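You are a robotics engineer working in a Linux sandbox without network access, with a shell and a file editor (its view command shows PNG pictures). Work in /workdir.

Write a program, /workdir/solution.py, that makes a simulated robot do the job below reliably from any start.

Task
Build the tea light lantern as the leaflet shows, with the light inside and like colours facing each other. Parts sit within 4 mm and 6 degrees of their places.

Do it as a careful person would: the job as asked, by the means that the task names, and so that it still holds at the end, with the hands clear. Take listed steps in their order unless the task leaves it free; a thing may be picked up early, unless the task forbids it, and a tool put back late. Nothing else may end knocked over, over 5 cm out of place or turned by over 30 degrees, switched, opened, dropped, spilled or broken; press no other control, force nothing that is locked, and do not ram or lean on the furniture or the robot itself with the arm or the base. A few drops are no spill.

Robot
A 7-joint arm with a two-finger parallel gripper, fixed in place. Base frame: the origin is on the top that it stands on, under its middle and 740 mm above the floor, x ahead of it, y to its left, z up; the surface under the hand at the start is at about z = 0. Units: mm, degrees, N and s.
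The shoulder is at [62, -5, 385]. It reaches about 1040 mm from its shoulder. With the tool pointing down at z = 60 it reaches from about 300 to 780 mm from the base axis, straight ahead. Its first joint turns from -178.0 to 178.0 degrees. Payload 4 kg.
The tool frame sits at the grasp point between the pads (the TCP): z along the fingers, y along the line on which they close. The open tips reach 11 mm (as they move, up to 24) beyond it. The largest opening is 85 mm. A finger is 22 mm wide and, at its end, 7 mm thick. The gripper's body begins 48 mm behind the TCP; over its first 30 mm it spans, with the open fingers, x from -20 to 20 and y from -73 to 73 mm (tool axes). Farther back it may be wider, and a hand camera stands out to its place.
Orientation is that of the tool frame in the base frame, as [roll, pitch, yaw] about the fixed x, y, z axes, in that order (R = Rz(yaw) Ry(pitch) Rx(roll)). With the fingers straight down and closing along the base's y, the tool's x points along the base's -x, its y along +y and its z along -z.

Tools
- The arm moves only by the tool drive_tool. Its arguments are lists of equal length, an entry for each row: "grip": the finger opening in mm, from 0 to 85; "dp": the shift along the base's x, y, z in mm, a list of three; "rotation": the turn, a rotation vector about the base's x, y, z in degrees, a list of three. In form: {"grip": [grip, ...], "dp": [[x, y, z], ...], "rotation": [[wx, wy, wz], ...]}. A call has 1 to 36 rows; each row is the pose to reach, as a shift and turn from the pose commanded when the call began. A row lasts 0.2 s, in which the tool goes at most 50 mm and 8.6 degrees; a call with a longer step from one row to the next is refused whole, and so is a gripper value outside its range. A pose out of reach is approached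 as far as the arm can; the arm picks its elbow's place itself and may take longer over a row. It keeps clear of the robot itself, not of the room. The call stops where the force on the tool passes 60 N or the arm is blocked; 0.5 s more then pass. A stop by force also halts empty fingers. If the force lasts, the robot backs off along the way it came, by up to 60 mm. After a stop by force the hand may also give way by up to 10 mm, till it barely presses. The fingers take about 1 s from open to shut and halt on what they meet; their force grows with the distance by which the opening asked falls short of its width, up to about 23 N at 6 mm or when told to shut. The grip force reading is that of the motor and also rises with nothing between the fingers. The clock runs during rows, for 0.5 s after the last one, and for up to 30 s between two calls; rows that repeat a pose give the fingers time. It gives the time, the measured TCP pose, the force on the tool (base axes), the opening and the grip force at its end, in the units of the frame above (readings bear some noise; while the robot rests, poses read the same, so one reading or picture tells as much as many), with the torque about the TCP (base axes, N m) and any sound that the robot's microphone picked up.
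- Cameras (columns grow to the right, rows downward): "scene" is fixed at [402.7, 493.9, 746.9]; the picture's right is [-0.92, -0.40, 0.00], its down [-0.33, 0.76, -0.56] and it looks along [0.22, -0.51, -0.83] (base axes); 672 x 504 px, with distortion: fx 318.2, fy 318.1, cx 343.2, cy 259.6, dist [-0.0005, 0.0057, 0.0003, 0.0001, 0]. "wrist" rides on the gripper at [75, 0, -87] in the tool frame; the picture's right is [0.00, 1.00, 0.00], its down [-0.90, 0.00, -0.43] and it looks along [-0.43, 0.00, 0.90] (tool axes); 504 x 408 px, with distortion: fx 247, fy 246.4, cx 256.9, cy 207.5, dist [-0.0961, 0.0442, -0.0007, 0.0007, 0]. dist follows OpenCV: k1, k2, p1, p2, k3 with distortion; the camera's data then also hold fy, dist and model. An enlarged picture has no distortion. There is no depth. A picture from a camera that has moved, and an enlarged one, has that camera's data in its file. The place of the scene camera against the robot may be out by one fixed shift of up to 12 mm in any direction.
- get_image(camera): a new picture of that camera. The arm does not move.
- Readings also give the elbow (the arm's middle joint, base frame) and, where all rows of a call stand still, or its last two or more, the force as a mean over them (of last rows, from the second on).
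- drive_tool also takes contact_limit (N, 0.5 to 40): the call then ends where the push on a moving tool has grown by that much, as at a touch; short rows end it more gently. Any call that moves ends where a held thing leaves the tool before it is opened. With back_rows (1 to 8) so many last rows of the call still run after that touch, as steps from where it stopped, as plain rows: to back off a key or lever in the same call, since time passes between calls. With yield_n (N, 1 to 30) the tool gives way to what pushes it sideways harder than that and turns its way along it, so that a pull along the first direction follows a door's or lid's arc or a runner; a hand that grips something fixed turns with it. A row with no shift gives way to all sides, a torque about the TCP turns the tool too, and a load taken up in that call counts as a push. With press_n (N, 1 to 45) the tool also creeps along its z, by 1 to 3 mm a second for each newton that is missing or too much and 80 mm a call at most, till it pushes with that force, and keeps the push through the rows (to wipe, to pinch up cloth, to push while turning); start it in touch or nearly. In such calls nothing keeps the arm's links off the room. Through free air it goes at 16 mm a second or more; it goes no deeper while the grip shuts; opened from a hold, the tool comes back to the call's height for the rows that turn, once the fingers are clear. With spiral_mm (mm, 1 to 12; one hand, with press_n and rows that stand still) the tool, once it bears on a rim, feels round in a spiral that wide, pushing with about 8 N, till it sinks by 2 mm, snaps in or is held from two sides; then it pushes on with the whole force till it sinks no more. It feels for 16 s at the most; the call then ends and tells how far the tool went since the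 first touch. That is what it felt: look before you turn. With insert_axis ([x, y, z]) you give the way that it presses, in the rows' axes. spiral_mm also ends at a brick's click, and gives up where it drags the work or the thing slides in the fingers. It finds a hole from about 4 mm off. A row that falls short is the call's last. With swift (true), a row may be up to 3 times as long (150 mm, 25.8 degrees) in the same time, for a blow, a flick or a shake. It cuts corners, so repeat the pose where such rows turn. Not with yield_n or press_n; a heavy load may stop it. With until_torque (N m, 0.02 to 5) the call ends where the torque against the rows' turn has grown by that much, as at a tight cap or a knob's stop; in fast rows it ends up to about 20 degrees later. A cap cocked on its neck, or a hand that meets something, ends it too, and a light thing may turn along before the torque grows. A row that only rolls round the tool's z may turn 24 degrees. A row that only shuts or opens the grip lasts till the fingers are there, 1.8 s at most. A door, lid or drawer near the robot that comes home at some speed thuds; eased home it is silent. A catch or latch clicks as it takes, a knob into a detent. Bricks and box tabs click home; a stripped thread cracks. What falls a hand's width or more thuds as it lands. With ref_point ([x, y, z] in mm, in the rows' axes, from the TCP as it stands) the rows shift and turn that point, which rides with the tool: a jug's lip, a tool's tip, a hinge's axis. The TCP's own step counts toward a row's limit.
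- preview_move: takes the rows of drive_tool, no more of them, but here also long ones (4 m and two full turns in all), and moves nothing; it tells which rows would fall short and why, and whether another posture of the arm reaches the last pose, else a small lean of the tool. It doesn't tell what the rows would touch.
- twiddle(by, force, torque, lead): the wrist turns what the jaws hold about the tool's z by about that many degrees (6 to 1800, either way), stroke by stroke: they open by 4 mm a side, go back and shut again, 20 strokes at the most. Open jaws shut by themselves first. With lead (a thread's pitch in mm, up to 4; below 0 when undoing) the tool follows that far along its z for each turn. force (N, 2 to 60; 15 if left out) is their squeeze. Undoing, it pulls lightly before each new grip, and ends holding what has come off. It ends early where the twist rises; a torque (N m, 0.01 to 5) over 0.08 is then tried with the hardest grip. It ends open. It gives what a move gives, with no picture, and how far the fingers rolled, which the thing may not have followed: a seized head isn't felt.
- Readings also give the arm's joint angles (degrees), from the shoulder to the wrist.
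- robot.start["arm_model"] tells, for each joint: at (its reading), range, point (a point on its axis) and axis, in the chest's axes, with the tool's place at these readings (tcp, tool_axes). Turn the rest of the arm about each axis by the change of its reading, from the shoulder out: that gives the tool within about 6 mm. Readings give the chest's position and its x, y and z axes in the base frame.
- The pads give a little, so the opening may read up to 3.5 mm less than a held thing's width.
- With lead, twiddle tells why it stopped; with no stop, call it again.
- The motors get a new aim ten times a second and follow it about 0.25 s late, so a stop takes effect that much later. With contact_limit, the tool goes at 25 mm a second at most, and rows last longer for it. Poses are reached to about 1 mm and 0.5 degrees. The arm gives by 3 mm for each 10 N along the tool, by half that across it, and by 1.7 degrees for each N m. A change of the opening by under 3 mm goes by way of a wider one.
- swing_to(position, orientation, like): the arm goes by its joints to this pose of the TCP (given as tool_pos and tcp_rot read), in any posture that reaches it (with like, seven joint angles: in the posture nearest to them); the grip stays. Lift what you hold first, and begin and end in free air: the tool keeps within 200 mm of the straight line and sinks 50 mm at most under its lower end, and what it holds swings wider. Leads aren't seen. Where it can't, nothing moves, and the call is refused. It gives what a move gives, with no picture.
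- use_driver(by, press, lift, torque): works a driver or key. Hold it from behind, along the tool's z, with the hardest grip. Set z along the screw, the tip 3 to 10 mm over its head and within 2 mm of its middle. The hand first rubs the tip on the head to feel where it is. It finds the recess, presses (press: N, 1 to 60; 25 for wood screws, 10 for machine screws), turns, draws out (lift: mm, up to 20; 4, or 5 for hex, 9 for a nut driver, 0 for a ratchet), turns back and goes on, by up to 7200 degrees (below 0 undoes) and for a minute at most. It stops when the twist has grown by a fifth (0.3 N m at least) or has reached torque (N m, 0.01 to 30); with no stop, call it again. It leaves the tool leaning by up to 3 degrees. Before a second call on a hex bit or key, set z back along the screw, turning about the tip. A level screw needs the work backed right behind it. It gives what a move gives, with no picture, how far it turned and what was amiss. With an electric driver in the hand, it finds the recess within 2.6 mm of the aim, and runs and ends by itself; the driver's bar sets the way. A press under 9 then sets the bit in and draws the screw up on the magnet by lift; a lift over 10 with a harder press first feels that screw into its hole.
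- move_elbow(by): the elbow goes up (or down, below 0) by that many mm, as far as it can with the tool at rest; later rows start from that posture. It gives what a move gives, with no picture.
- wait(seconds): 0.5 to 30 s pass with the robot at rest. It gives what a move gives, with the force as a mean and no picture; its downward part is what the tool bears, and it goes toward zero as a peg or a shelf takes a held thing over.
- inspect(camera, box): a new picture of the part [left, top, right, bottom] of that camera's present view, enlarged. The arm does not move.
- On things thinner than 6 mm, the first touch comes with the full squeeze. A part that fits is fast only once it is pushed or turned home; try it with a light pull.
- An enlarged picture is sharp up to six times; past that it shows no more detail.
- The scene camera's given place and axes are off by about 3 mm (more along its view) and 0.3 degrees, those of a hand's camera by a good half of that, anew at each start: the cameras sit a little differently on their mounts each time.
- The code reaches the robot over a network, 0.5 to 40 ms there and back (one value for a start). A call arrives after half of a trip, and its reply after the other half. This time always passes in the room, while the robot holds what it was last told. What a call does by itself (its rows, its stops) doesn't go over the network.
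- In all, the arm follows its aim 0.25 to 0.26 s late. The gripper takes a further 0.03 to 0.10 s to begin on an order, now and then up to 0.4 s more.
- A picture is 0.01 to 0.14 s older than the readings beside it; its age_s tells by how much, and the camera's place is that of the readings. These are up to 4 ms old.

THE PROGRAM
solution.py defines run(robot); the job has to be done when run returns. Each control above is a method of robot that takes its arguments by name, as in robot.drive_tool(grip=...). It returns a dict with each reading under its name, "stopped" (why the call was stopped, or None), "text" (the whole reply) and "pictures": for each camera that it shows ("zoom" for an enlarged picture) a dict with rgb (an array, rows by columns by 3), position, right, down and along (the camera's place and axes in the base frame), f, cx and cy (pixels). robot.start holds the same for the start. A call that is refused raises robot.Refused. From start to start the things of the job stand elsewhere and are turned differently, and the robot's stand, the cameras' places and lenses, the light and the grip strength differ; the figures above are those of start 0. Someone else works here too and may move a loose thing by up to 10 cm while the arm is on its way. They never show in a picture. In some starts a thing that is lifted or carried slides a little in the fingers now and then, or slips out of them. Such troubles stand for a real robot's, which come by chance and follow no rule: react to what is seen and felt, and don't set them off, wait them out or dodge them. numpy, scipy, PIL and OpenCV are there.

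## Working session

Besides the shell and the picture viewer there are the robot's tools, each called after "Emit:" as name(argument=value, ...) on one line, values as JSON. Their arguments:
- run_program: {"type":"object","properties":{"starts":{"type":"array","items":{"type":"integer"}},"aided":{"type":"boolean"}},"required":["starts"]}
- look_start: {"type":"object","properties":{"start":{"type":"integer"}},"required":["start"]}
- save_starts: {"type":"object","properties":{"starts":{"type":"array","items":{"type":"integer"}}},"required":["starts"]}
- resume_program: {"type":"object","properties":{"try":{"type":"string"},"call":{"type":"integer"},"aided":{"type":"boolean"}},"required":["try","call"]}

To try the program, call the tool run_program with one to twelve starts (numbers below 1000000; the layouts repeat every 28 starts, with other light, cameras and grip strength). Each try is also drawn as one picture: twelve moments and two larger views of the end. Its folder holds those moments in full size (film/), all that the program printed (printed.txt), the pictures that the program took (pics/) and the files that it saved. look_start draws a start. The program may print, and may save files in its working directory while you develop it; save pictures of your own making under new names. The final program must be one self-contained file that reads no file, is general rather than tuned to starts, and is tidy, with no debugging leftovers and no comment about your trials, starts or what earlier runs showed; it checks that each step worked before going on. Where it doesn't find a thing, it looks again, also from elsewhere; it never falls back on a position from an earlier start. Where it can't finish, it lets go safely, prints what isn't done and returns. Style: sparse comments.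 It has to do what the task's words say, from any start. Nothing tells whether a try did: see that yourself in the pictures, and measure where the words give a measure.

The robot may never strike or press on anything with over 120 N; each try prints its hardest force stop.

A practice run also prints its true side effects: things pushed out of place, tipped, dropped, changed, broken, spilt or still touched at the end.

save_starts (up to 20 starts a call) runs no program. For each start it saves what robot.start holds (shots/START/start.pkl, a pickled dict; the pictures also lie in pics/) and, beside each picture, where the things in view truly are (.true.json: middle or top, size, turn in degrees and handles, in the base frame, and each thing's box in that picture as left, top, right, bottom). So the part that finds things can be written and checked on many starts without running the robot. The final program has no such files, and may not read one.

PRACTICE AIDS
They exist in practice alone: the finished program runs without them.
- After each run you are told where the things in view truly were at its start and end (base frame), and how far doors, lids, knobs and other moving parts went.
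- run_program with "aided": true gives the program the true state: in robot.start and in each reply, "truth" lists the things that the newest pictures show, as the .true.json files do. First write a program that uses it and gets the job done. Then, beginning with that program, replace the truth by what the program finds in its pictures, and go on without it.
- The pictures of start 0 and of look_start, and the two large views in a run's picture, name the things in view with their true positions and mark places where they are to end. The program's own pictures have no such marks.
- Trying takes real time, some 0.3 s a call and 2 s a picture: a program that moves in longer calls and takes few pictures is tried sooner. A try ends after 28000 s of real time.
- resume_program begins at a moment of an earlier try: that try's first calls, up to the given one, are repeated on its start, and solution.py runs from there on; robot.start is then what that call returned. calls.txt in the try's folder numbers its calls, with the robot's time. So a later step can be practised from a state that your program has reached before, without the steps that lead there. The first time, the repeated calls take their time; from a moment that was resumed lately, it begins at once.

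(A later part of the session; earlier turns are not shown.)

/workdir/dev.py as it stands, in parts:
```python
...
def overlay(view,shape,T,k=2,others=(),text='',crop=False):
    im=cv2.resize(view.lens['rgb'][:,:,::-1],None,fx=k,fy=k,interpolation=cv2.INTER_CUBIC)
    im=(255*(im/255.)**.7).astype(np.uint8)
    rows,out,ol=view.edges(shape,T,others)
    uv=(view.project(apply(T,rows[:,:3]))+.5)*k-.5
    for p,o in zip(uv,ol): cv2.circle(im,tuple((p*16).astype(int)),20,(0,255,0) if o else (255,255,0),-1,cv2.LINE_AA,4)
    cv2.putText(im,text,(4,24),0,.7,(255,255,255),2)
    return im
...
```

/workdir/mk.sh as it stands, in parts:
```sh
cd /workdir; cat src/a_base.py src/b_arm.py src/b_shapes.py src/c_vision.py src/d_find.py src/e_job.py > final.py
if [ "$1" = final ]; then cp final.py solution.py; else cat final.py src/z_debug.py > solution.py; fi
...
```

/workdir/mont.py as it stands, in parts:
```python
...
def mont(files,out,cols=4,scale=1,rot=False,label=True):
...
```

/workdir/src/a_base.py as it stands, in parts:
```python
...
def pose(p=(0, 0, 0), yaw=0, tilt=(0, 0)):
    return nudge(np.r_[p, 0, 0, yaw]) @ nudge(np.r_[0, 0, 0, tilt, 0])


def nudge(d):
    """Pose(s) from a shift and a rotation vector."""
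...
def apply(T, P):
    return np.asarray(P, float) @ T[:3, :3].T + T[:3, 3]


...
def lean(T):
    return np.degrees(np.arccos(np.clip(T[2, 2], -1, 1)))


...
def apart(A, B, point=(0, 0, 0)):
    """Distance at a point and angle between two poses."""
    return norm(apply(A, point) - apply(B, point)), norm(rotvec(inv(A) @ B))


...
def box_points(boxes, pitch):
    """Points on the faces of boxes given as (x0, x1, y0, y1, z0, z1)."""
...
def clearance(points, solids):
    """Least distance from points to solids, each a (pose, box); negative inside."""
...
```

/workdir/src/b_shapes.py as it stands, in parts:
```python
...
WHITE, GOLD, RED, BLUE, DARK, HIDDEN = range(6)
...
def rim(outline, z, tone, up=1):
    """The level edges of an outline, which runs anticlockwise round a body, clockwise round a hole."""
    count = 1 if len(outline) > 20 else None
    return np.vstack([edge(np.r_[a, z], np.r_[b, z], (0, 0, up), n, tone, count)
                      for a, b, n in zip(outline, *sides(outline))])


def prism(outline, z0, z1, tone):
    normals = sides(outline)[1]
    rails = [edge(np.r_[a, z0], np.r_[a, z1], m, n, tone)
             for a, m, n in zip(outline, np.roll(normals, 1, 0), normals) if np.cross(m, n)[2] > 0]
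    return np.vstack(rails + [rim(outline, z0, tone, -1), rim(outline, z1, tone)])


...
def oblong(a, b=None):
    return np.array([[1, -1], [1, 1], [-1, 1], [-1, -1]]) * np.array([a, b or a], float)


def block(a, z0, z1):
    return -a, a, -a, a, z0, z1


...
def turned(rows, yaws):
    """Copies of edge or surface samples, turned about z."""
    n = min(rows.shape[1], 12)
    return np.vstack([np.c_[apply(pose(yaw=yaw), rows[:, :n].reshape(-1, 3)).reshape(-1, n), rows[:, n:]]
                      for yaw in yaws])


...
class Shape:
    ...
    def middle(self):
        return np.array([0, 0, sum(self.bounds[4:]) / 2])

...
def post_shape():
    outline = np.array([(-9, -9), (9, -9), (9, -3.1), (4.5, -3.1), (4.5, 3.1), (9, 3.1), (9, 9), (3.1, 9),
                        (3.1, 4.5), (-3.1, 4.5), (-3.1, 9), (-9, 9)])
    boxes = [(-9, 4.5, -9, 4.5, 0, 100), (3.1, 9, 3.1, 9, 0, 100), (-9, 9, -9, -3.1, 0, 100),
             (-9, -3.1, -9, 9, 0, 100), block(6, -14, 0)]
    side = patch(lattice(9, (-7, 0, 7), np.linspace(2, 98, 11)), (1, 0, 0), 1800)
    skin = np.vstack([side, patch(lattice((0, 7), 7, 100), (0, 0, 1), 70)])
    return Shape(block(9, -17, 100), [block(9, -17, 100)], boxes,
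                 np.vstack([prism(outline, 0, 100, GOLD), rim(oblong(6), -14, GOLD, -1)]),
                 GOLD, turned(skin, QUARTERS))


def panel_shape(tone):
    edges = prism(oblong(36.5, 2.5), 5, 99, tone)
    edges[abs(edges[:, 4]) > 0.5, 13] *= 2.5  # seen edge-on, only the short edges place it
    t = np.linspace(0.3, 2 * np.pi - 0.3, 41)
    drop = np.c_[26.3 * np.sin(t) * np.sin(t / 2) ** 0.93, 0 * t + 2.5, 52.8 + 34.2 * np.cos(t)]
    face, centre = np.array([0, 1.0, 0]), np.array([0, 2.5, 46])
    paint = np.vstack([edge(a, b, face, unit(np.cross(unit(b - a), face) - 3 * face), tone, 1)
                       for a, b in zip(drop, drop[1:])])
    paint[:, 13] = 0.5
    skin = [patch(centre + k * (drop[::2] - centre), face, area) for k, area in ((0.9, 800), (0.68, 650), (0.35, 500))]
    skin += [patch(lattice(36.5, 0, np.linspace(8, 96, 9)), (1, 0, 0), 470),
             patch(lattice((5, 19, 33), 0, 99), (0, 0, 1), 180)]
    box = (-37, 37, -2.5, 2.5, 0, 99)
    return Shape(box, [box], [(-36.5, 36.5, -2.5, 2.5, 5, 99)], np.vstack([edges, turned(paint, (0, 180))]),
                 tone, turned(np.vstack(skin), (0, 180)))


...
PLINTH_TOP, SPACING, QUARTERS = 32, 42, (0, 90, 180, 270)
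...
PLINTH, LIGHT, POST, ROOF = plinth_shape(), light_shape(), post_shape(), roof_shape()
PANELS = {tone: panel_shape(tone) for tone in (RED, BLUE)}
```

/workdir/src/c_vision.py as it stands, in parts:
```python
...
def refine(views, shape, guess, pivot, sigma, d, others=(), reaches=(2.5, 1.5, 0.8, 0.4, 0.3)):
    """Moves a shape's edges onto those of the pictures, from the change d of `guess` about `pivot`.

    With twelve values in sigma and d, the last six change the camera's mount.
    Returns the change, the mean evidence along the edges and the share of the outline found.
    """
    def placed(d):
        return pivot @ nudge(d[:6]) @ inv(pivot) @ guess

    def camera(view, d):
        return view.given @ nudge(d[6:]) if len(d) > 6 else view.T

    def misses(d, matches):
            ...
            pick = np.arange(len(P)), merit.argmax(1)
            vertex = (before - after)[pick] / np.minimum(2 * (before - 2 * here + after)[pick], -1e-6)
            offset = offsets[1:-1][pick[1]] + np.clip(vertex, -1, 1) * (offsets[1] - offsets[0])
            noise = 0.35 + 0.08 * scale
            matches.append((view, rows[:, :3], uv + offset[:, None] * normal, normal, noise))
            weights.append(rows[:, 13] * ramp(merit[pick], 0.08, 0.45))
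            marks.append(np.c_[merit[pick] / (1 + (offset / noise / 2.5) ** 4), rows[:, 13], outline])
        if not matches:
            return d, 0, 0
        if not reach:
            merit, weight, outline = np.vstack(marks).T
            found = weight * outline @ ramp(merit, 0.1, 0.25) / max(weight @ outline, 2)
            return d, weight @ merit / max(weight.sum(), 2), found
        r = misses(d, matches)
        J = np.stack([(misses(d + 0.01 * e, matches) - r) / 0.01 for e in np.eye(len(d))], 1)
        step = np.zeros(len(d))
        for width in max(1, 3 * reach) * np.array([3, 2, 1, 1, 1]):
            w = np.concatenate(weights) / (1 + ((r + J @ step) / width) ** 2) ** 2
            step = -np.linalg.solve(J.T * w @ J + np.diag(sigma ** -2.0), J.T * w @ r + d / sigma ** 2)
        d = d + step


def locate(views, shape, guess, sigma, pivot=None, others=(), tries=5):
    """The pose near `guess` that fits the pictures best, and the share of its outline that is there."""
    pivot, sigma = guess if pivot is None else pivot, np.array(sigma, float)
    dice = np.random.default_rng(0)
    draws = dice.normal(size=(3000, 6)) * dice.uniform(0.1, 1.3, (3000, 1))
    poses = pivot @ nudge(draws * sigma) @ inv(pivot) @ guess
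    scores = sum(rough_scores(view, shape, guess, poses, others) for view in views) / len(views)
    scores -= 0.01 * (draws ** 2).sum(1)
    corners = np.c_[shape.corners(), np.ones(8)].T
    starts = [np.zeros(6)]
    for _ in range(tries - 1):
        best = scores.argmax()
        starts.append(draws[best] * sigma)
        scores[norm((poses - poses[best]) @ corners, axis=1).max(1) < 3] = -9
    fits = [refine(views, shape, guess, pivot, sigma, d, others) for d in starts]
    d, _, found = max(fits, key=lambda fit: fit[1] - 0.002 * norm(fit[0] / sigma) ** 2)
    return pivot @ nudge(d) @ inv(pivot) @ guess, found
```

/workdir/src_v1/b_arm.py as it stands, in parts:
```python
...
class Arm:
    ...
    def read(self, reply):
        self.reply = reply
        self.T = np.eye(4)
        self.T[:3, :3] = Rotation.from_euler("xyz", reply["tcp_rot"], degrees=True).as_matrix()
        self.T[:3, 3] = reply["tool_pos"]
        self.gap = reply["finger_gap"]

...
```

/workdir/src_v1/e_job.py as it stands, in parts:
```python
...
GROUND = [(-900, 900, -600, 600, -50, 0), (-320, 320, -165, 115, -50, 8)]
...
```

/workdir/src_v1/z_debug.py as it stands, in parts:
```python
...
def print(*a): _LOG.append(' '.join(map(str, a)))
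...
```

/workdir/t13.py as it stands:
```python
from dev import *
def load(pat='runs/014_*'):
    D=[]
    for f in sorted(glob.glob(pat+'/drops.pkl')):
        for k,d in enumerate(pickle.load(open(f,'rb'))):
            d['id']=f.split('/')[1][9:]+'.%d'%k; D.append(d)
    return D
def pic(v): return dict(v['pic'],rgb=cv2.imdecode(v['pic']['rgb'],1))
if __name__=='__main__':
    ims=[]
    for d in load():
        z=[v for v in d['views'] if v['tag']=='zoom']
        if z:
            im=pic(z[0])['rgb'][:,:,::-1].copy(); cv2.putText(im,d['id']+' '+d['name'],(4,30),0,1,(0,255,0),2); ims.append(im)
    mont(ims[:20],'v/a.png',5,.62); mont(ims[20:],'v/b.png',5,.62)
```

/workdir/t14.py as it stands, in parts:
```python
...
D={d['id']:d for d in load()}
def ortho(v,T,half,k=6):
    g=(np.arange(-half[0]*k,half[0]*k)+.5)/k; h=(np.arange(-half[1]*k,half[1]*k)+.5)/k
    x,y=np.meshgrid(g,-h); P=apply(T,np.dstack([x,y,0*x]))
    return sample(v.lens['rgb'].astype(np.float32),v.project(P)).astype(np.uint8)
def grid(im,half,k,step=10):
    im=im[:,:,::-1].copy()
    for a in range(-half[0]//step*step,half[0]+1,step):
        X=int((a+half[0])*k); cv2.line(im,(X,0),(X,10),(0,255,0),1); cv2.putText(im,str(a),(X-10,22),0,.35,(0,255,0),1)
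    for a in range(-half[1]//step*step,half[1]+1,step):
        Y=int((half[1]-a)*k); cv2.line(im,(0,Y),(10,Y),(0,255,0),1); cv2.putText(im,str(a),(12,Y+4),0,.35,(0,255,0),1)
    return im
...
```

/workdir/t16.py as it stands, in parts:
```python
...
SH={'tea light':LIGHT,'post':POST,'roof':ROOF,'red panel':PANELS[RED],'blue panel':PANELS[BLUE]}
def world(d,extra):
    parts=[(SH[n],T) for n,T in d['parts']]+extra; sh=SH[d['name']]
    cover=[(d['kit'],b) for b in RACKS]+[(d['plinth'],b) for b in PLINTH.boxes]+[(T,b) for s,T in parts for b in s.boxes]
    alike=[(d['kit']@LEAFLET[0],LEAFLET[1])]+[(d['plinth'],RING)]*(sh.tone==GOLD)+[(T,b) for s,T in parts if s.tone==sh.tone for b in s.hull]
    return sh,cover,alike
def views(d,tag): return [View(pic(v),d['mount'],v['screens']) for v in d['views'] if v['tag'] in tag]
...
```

```bash
cd /workdir; python - <<'E'
s=open('src/c_vision.py').read()
s=s.replace('''    Returns the change, the mean evidence along the edges and the share of the outline found.''','''    Returns the change, the mean evidence along the edges, the share of the outline found and the edges' weight.''')
s=s.replace("            return d, 0, 0\n","            return d, 0, 0, 0\n")
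s=s.replace("max(weight.sum(), 2), found\n","max(weight.sum(), 2), found, weight.sum()\n")
s=s.replace("d, _, found = max(fits","d, _, found, _ = max(fits")
open('src/c_vision.py','w').write(s)
E
cat > t18.py <<'E'
from t16 import *
S=pickle.load(open('v/skin.pkl','rb'))
def variants(sh):
    if sh is POST: return [pose((0,0,50),y,(f,0))@pose((0,0,-50)) for y in range(0,360,45) for f in (0,180)]
    return [np.eye(4)]
def resolve(V,sh,T,cover):
    fits=[]
    for v in variants(sh):
        G=T@v; piv=G@pose(sh.skin[:,:3].mean(0))
        sig=np.array([6,6,6,10,10,10 if sh is not LIGHT else .01])
        d,e,f,w=refine(V,sh,G,piv,sig,np.zeros(6),cover,(5,4,3,2,1.5,1,.5,.3))
        fits.append(((e-0.2)*w,e,f,w,piv@nudge(d)@inv(piv)@G))
    return sorted(fits,key=lambda f:-f[0])
ims=[]
for d in load():
    if d['id'] not in S or len(sys.argv)>1 and sys.argv[1] not in d['name']: continue
    T0,T,ex=S[d['id']]; sh,cover,alike=world(d,[(SH[n],X) for n,X in ex]); t=d['truth']; V=views(d,('zoom',)); t0=time.time()
    F=resolve(V,sh,T,cover); T=F[0][4]
    print(d['id'],d['name'],np.array(F[0][:4]),apply(T,sh.middle())-t['centre'],'tilt %.1f'%lean(T),t['tilt'],'%.1fs'%(time.time()-t0),[(round(f[0],1),round(apart(f[4],T)[1])) for f in F[1:5]])
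    ims.append(overlay(V[0],sh,T,1,cover,d['id']))
mont(ims[:20],'v/a.png',5,.62); 
if ims[20:]: mont(ims[20:],'v/b.png',5,.62)
E
python t18.py
```

```text
12.0 tea light [ 41.2    0.6    0.91 103.4 ] [ 0.16 -0.19 -0.78] tilt 0.4 0 0.5s []
12.1 post [ 35.58   0.44   0.8  148.45] [-0.24 -0.44  0.4 ] tilt 92.7 92 2.7s [(np.float64(34.3), 90), (np.float64(33.6), 180), (np.float64(32.2), 180), (np.float64(24.6), 180)]
12.2 post [ 35.07   0.43   0.79 150.96] [-16.36   0.91   0.01] tilt 90.0 90 2.1s [(np.float64(34.7), 180), (np.float64(31.5), 90), (np.float64(29.4), 180), (np.float64(24.5), 90)]
12.3 post [-4.13  0.15  0.26 90.1 ] [-11.01 -10.01 -23.58] tilt 178.9 0 2.1s [(np.float64(-4.5), 180), (np.float64(-4.9), 179), (np.float64(-5.0), 169), (np.float64(-6.0), 179)]
12.4 red panel [ 23.24   0.36   0.57 144.38] [ 0.44 -0.56  0.14] tilt 106.8 107 0.2s []
12.5 red panel [ 18.98   0.35   0.52 122.76] [ 0.34 -0.5  -0.08] tilt 96.7 97 0.2s []
12.6 blue panel [ 31.33   0.42   0.76 144.38] [ 0.39 -0.85  0.14] tilt 70.6 70 0.2s []
12.7 blue panel [ -1.28   0.19   0.32 133.48] [-9.97 -0.7  -4.16] tilt 107.8 72 0.1s []
12.8 roof [ 55.51   0.59   0.99 143.06] [ 0.01 -0.24  0.54] tilt 0.4 0 0.1s []
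13.0 tea light [ 35.56   0.53   0.91 107.4 ] [ 0.4   0.37 -0.48] tilt 12.4 12 0.4s []
13.1 red panel [21.47  0.43  0.65 92.59] [ 0.16  0.36 -0.52] tilt 0.4 0 0.1s []
13.2 blue panel [ 20.67   0.41   0.77 100.07] [ 0.37 -0.57 -1.34] tilt 90.8 89 0.1s []
13.3 roof [-0.14  0.19  0.29 12.27] [-35.96  69.15 176.05] tilt 83.1 145 0.1s []
14.0 tea light [ 52.11   0.69   0.96 106.2 ] [-0.32 -0.53 -0.11] tilt 0.1 0 0.3s []
14.1 post [ 42.57   0.57   0.91 116.43] [-0.24 -0.77 -0.87] tilt 0.1 0 2.2s [(np.float64(42.1), 0), (np.float64(31.9), 90), (np.float64(31.9), 90), (np.float64(27.6), 90)]
14.2 post [ 45.93   0.52   0.83 143.74] [-0.72 -0.6   0.69] tilt 90.1 90 3.2s [(np.float64(40.3), 90), (np.float64(40.3), 180), (np.float64(34.5), 180), (np.float64(28.9), 90)]
14.3 red panel [ 24.44   0.42   0.57 109.34] [-0.32 -0.75  0.63] tilt 88.8 90 0.1s []
14.4 red panel [20.7   0.45  0.61 84.38] [ 3.93  1.48 -0.41] tilt 90.2 90 0.1s []
14.5 blue panel [19.59  0.5   0.85 65.4 ] [-0.48  0.36 -0.34] tilt 0.8 0 0.1s []
14.6 blue panel [ 32.99   0.45   0.78 130.96] [-1.12 -0.58  0.63] tilt 88.2 87 0.1s []
14.7 roof [ 65.76   0.66   0.99 143.66] [-0.52 -0.11 -0.26] tilt 0.3 0 0.1s []
15.0 tea light [-3.09  0.11  0.2  35.6 ] [-69.61  42.88  72.57] tilt 135.4 0 0.3s []
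15.1 red panel [ 32.41   0.48   0.66 116.29] [ 0.54 -0.93  0.4 ] tilt 90.1 90 0.1s []
15.2 red panel [ 20.76   0.36   0.49 130.96] [ 0.82 -0.86  0.9 ] tilt 106.9 106 0.1s []
15.4 blue panel [ 23.91   0.43   0.75 103.17] [ 0.68 -0.06 -0.41] tilt 92.6 90 0.1s []
15.5 roof [ 57.33   0.62   1.   136.18] [ 0.12 -0.39 -0.9 ] tilt 17.0 17 0.1s []
16.0 tea light [-1.61  0.12  0.26 20.5 ] [ 59.61 -54.68 146.97] tilt 151.4 0 0.2s []
16.1 red panel [ 21.49   0.38   0.56 120.06] [-0.24  0.46  0.19] tilt 88.9 89 0.1s []
16.2 blue panel [ 39.34   0.53   0.85 118.14] [-0.36 -0.12  1.47] tilt 43.0 43 0.1s []
17.0 tea light [ 38.53   0.56   0.93 108.3 ] [ 0.11 -0.36 -0.19] tilt 11.0 11 0.3s []
17.1 red panel [ 18.52   0.38   0.59 100.5 ] [ 0.1  -0.79 -2.11] tilt 57.0 52 0.1s []
17.2 red panel [ 42.46   0.49   0.79 144.38] [-0.14 -0.31  0.48] tilt 37.6 37 0.2s []
17.3 blue panel [15.12  0.38  0.77 83.38] [-0.06 -0.52 -1.91] tilt 93.1 93 0.1s []
17.4 blue panel [ 21.68   0.42   0.72 100.16] [ 0.22 -0.54 -0.05] tilt 85.2 87 0.1s []
17.5 roof [ 55.9    0.63   0.98 131.09] [-0.18  0.21  0.6 ] tilt 0.9 0 0.1s []
```

View /workdir/v/a.png

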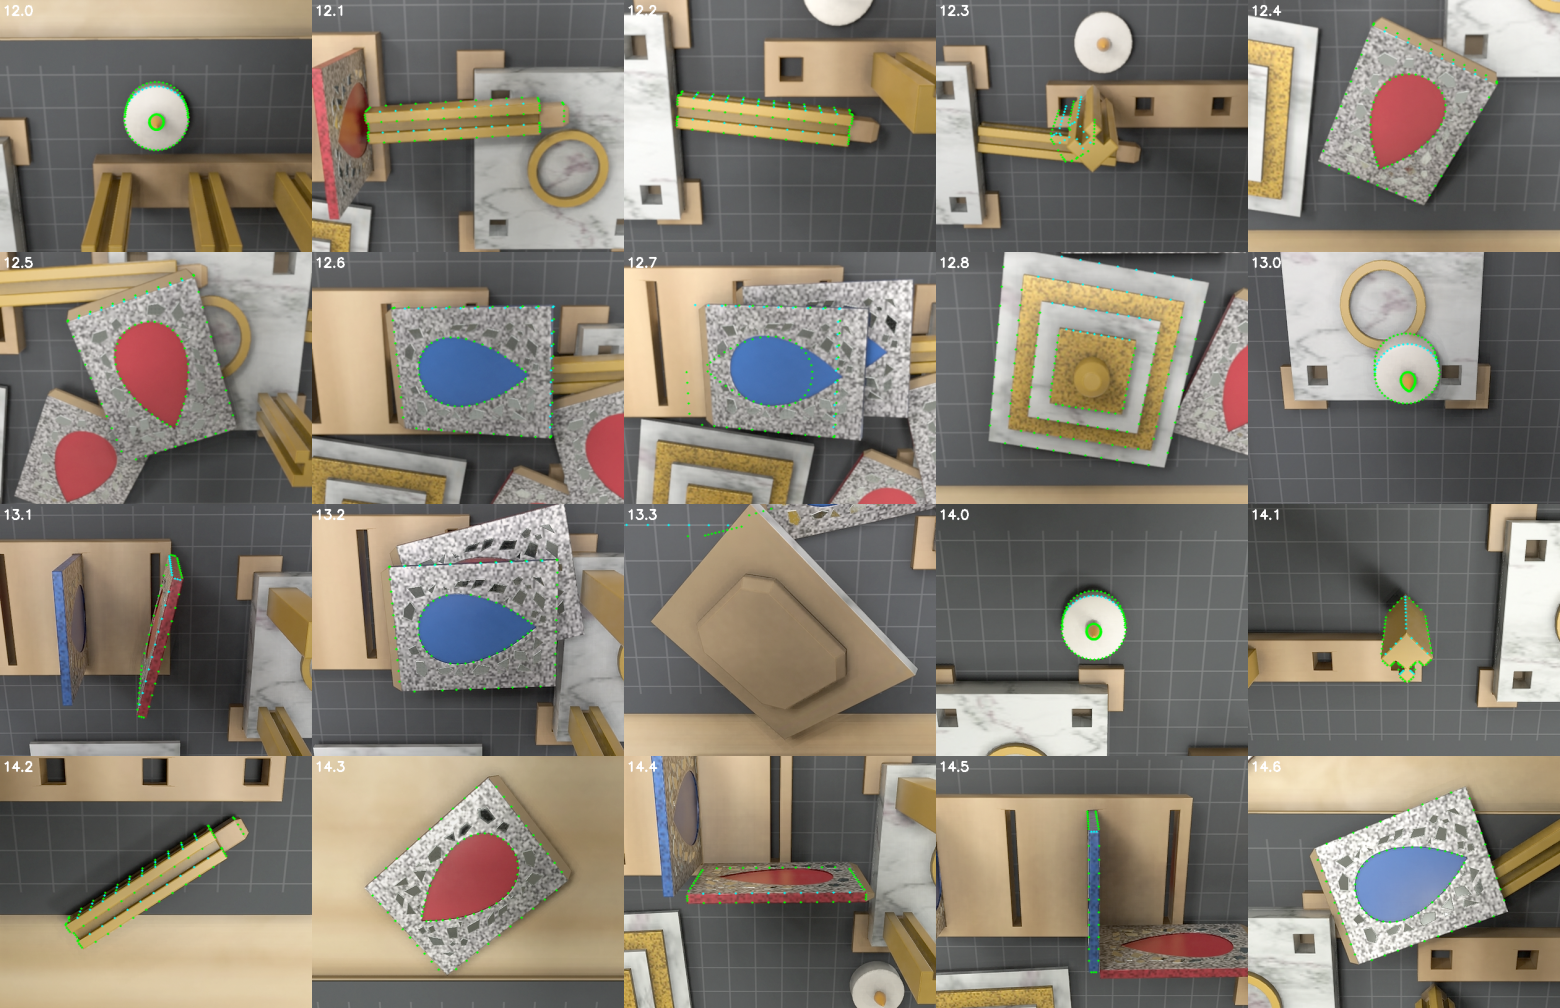

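```bash
cd /workdir; python - <<'E'
s=open('src/b_shapes.py').read()
s=s.replace('''    return Shape(block(9, -17, 100), [block(9, -17, 100)], boxes,
                 np.vstack([prism(outline, 0, 100, GOLD), rim(oblong(6), -14, GOLD, -1)]),
                 GOLD, turned(skin, QUARTERS))''','''    tenon = prism(oblong(6), -12.5, 0, GOLD)
    edges = [prism(outline, 0, 100, GOLD), tenon[tenon[:, 5] > 0.5], rim(oblong(4), -17, GOLD, -1)]
    return Shape(block(9, -17, 100), [block(9, -17, 100)], boxes, np.vstack(edges), GOLD, turned(skin, QUARTERS))''')
s=s.replace("paint[:, 13] = 0.5","paint[:, 13] = 0.8")
open('src/b_shapes.py','w').write(s)
E
cat > t19.py <<'E'
from t14 import *
from t16 import views
ims=[]
for id,ang in (('12.2',0),('14.2',0)):
    d=D[id]; t=d['truth']
    for v in views(d,('zoom',))[:3]:
        T=pose((*t['centre'][:2],17+6),t['yaw']+90)
        ims.append(grid(ortho(v,T,(70,20),8),(70,20),8,5))
cv2.imwrite('v/a.png',np.vstack(ims[:2]+ims[3:5]))
E
python t19.py
```

```text
(no output)
```

View /workdir/v/a.png

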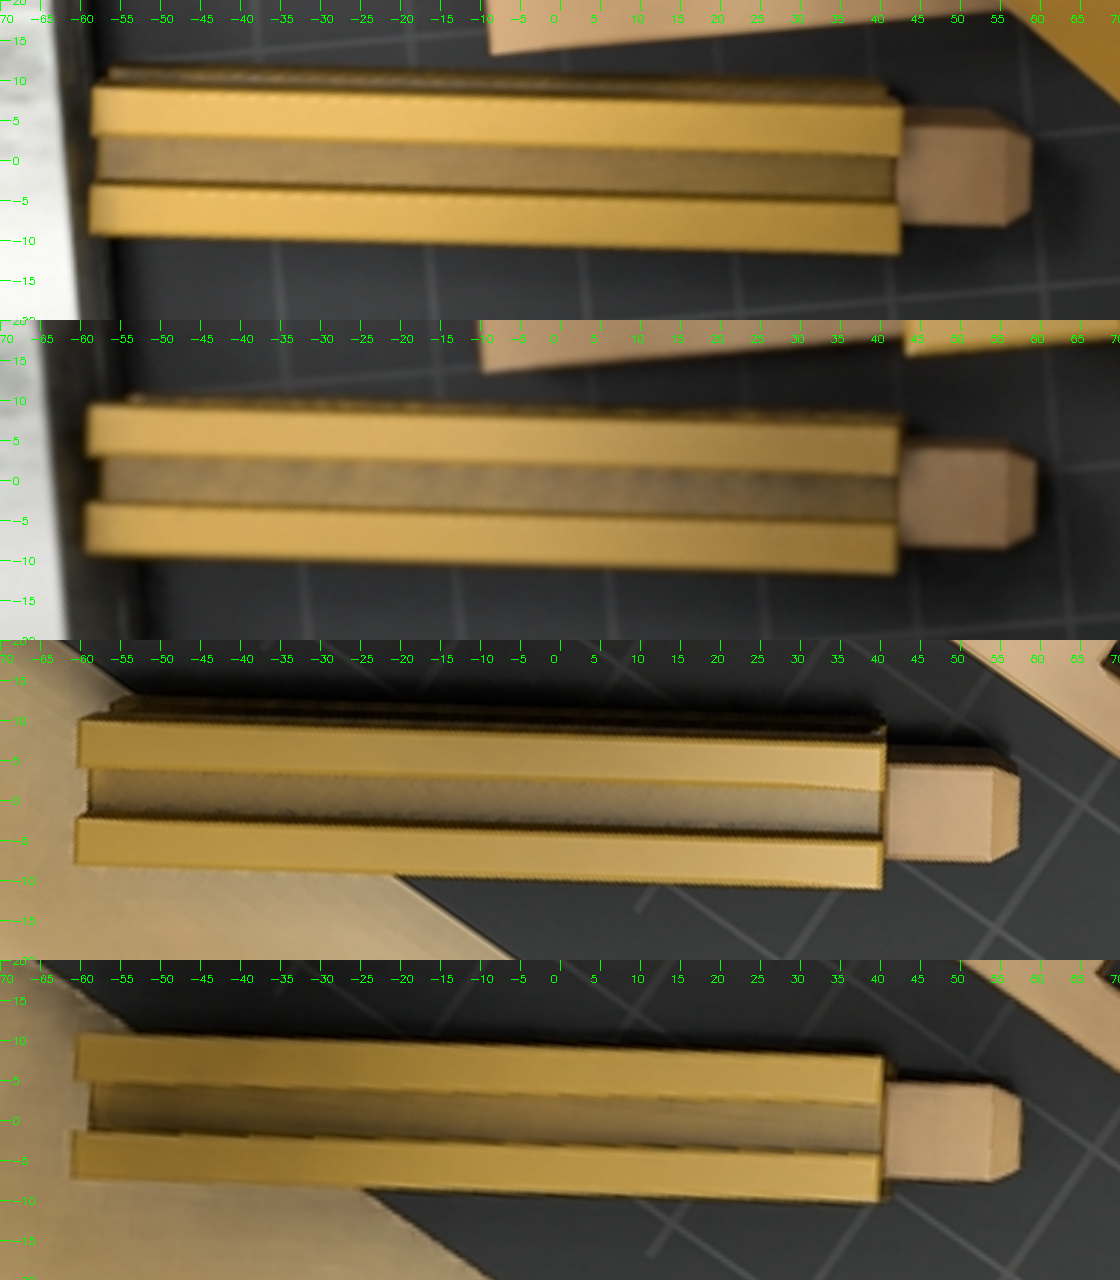

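```bash
cd /workdir; sed -i 's/prism(oblong(6), -12.5, 0, GOLD)/prism(oblong(6), -13.5, 0, GOLD)/' src/b_shapes.py; python - <<'E'
s=open('t18.py').read()
s=s.replace("    return [np.eye(4)]","    if sh in PANELS.values(): return [pose((0,0,z),0,(f,0))@pose((0,0,-z)) for z,f in ((0,0),(52,180))]\n    return [np.eye(4)]")
s=s.replace("fits.append(((e-0.2)*w,e,f,w,piv@nudge(d)@inv(piv)@G))","X=piv@nudge(d)@inv(piv)@G; pen=min(0,2+clearance(apply(X,box_points(sh.boxes,8)),cover+[(np.eye(4),GROUND[0])])); fits.append((float((e-0.2)*w+3*pen),e,f,w,X))")
open('t18.py','w').write(s)
E
python t18.py po; python t18.py pan
```

```text
12.1 post [ 44.46   0.47   0.9  167.22] [-0.17 -0.44  0.42] tilt 92.6 92 3.1s [(43.8, 0), (43.1, 90), (42.9, 90), (33.6, 180)]
12.2 post [ 44.08   0.46   0.8  170.05] [ 0.61 -0.9   0.23] tilt 90.4 90 2.5s [(40.1, 90), (39.6, 90), (34.9, 6), (30.9, 90)]
12.3 post [-31.82   0.15   0.27 103.71] [-10.89 -10.86 -42.29] tilt 1.4 0 2.2s [(-32.6, 88), (-36.4, 176), (-38.9, 168), (-39.1, 57)]
14.1 post [ 42.58   0.57   0.91 116.43] [-0.24 -0.77 -0.87] tilt 0.1 0 2.2s [(42.3, 0), (31.4, 90), (27.2, 90), (22.0, 180)]
14.2 post [ 57.86   0.56   0.89 159.03] [-0.74 -0.61  0.64] tilt 90.1 90 2.8s [(51.7, 90), (40.9, 90), (37.8, 180), (35.6, 180)]
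12.4 red panel [ 39.27   0.42   0.66 180.38] [ 0.43 -0.55  0.13] tilt 106.8 107 0.3s [(-28.4, 178)]
12.5 red panel [ 33.48   0.41   0.61 158.76] [ 0.32 -0.5  -0.06] tilt 96.6 97 0.3s [(-24.3, 174)]
12.6 blue panel [ 45.5    0.45   0.78 180.38] [ 0.39 -0.81  0.35] tilt 70.4 70 0.3s [(-4.0, 177)]
12.7 blue panel [-16.51   0.21   0.34 177.39] [-9.88 -0.56 -4.18] tilt 107.9 72 0.4s [(-18.8, 164)]
13.1 red panel [21.47  0.43  0.65 92.59] [ 0.16  0.36 -0.52] tilt 0.4 0 0.3s [(21.5, 180)]
13.2 blue panel [ 31.26   0.45   0.83 126.27] [ 0.38 -0.48 -1.01] tilt 91.1 89 0.3s [(-7.4, 161)]
14.3 red panel [ 37.83   0.49   0.66 145.34] [-0.3  -0.78  0.71] tilt 88.7 90 0.3s [(-46.4, 174)]
14.4 red panel [20.7   0.45  0.61 84.38] [-1.07  1.43 -0.43] tilt 89.8 90 0.3s [(20.7, 180)]
14.5 blue panel [-13.85   0.5    0.87  65.4 ] [-0.98  0.33  4.66] tilt 179.6 0 0.3s [(-14.2, 179)]
14.6 blue panel [ 48.56   0.49   0.82 166.96] [-1.1  -0.57  0.64] tilt 88.2 87 0.4s [(-39.9, 166)]
15.1 red panel [ 42.62   0.51   0.72 135.79] [ 0.53 -0.93  0.34] tilt 90.1 90 0.3s [(12.5, 180)]
15.2 red panel [ 37.72   0.43   0.6  166.96] [ 0.74 -0.92  0.81] tilt 106.7 106 0.3s [(-44.1, 171)]
15.4 blue panel [ 31.37   0.48   0.77 139.47] [ 0.78 -0.05 -0.25] tilt 92.7 90 0.3s [(-8.9, 175)]
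16.1 red panel [ 36.63   0.44   0.64 155.76] [-0.19  0.51  0.33] tilt 89.2 89 0.3s [(-27.9, 154)]
16.2 blue panel [ 55.61   0.56   0.89 153.54] [-0.36 -0.11  1.46] tilt 43.0 43 0.3s [(1.3, 175)]
17.1 red panel [ 18.23   0.38   0.6  100.5 ] [ 0.11 -0.87 -2.04] tilt 57.0 52 0.3s [(18.2, 180)]
17.2 red panel [ 59.14   0.53   0.83 180.38] [-0.16 -0.32  0.47] tilt 37.7 37 0.3s [(3.8, 177)]
17.3 blue panel [ 21.6    0.42   0.8  107.68] [ 0.04 -0.5  -1.83] tilt 93.2 93 0.3s [(-5.6, 164)]
17.4 blue panel [ 34.75   0.47   0.78 130.76] [ 0.19 -0.55 -0.04] tilt 85.0 87 0.3s [(-10.8, 167)]
```

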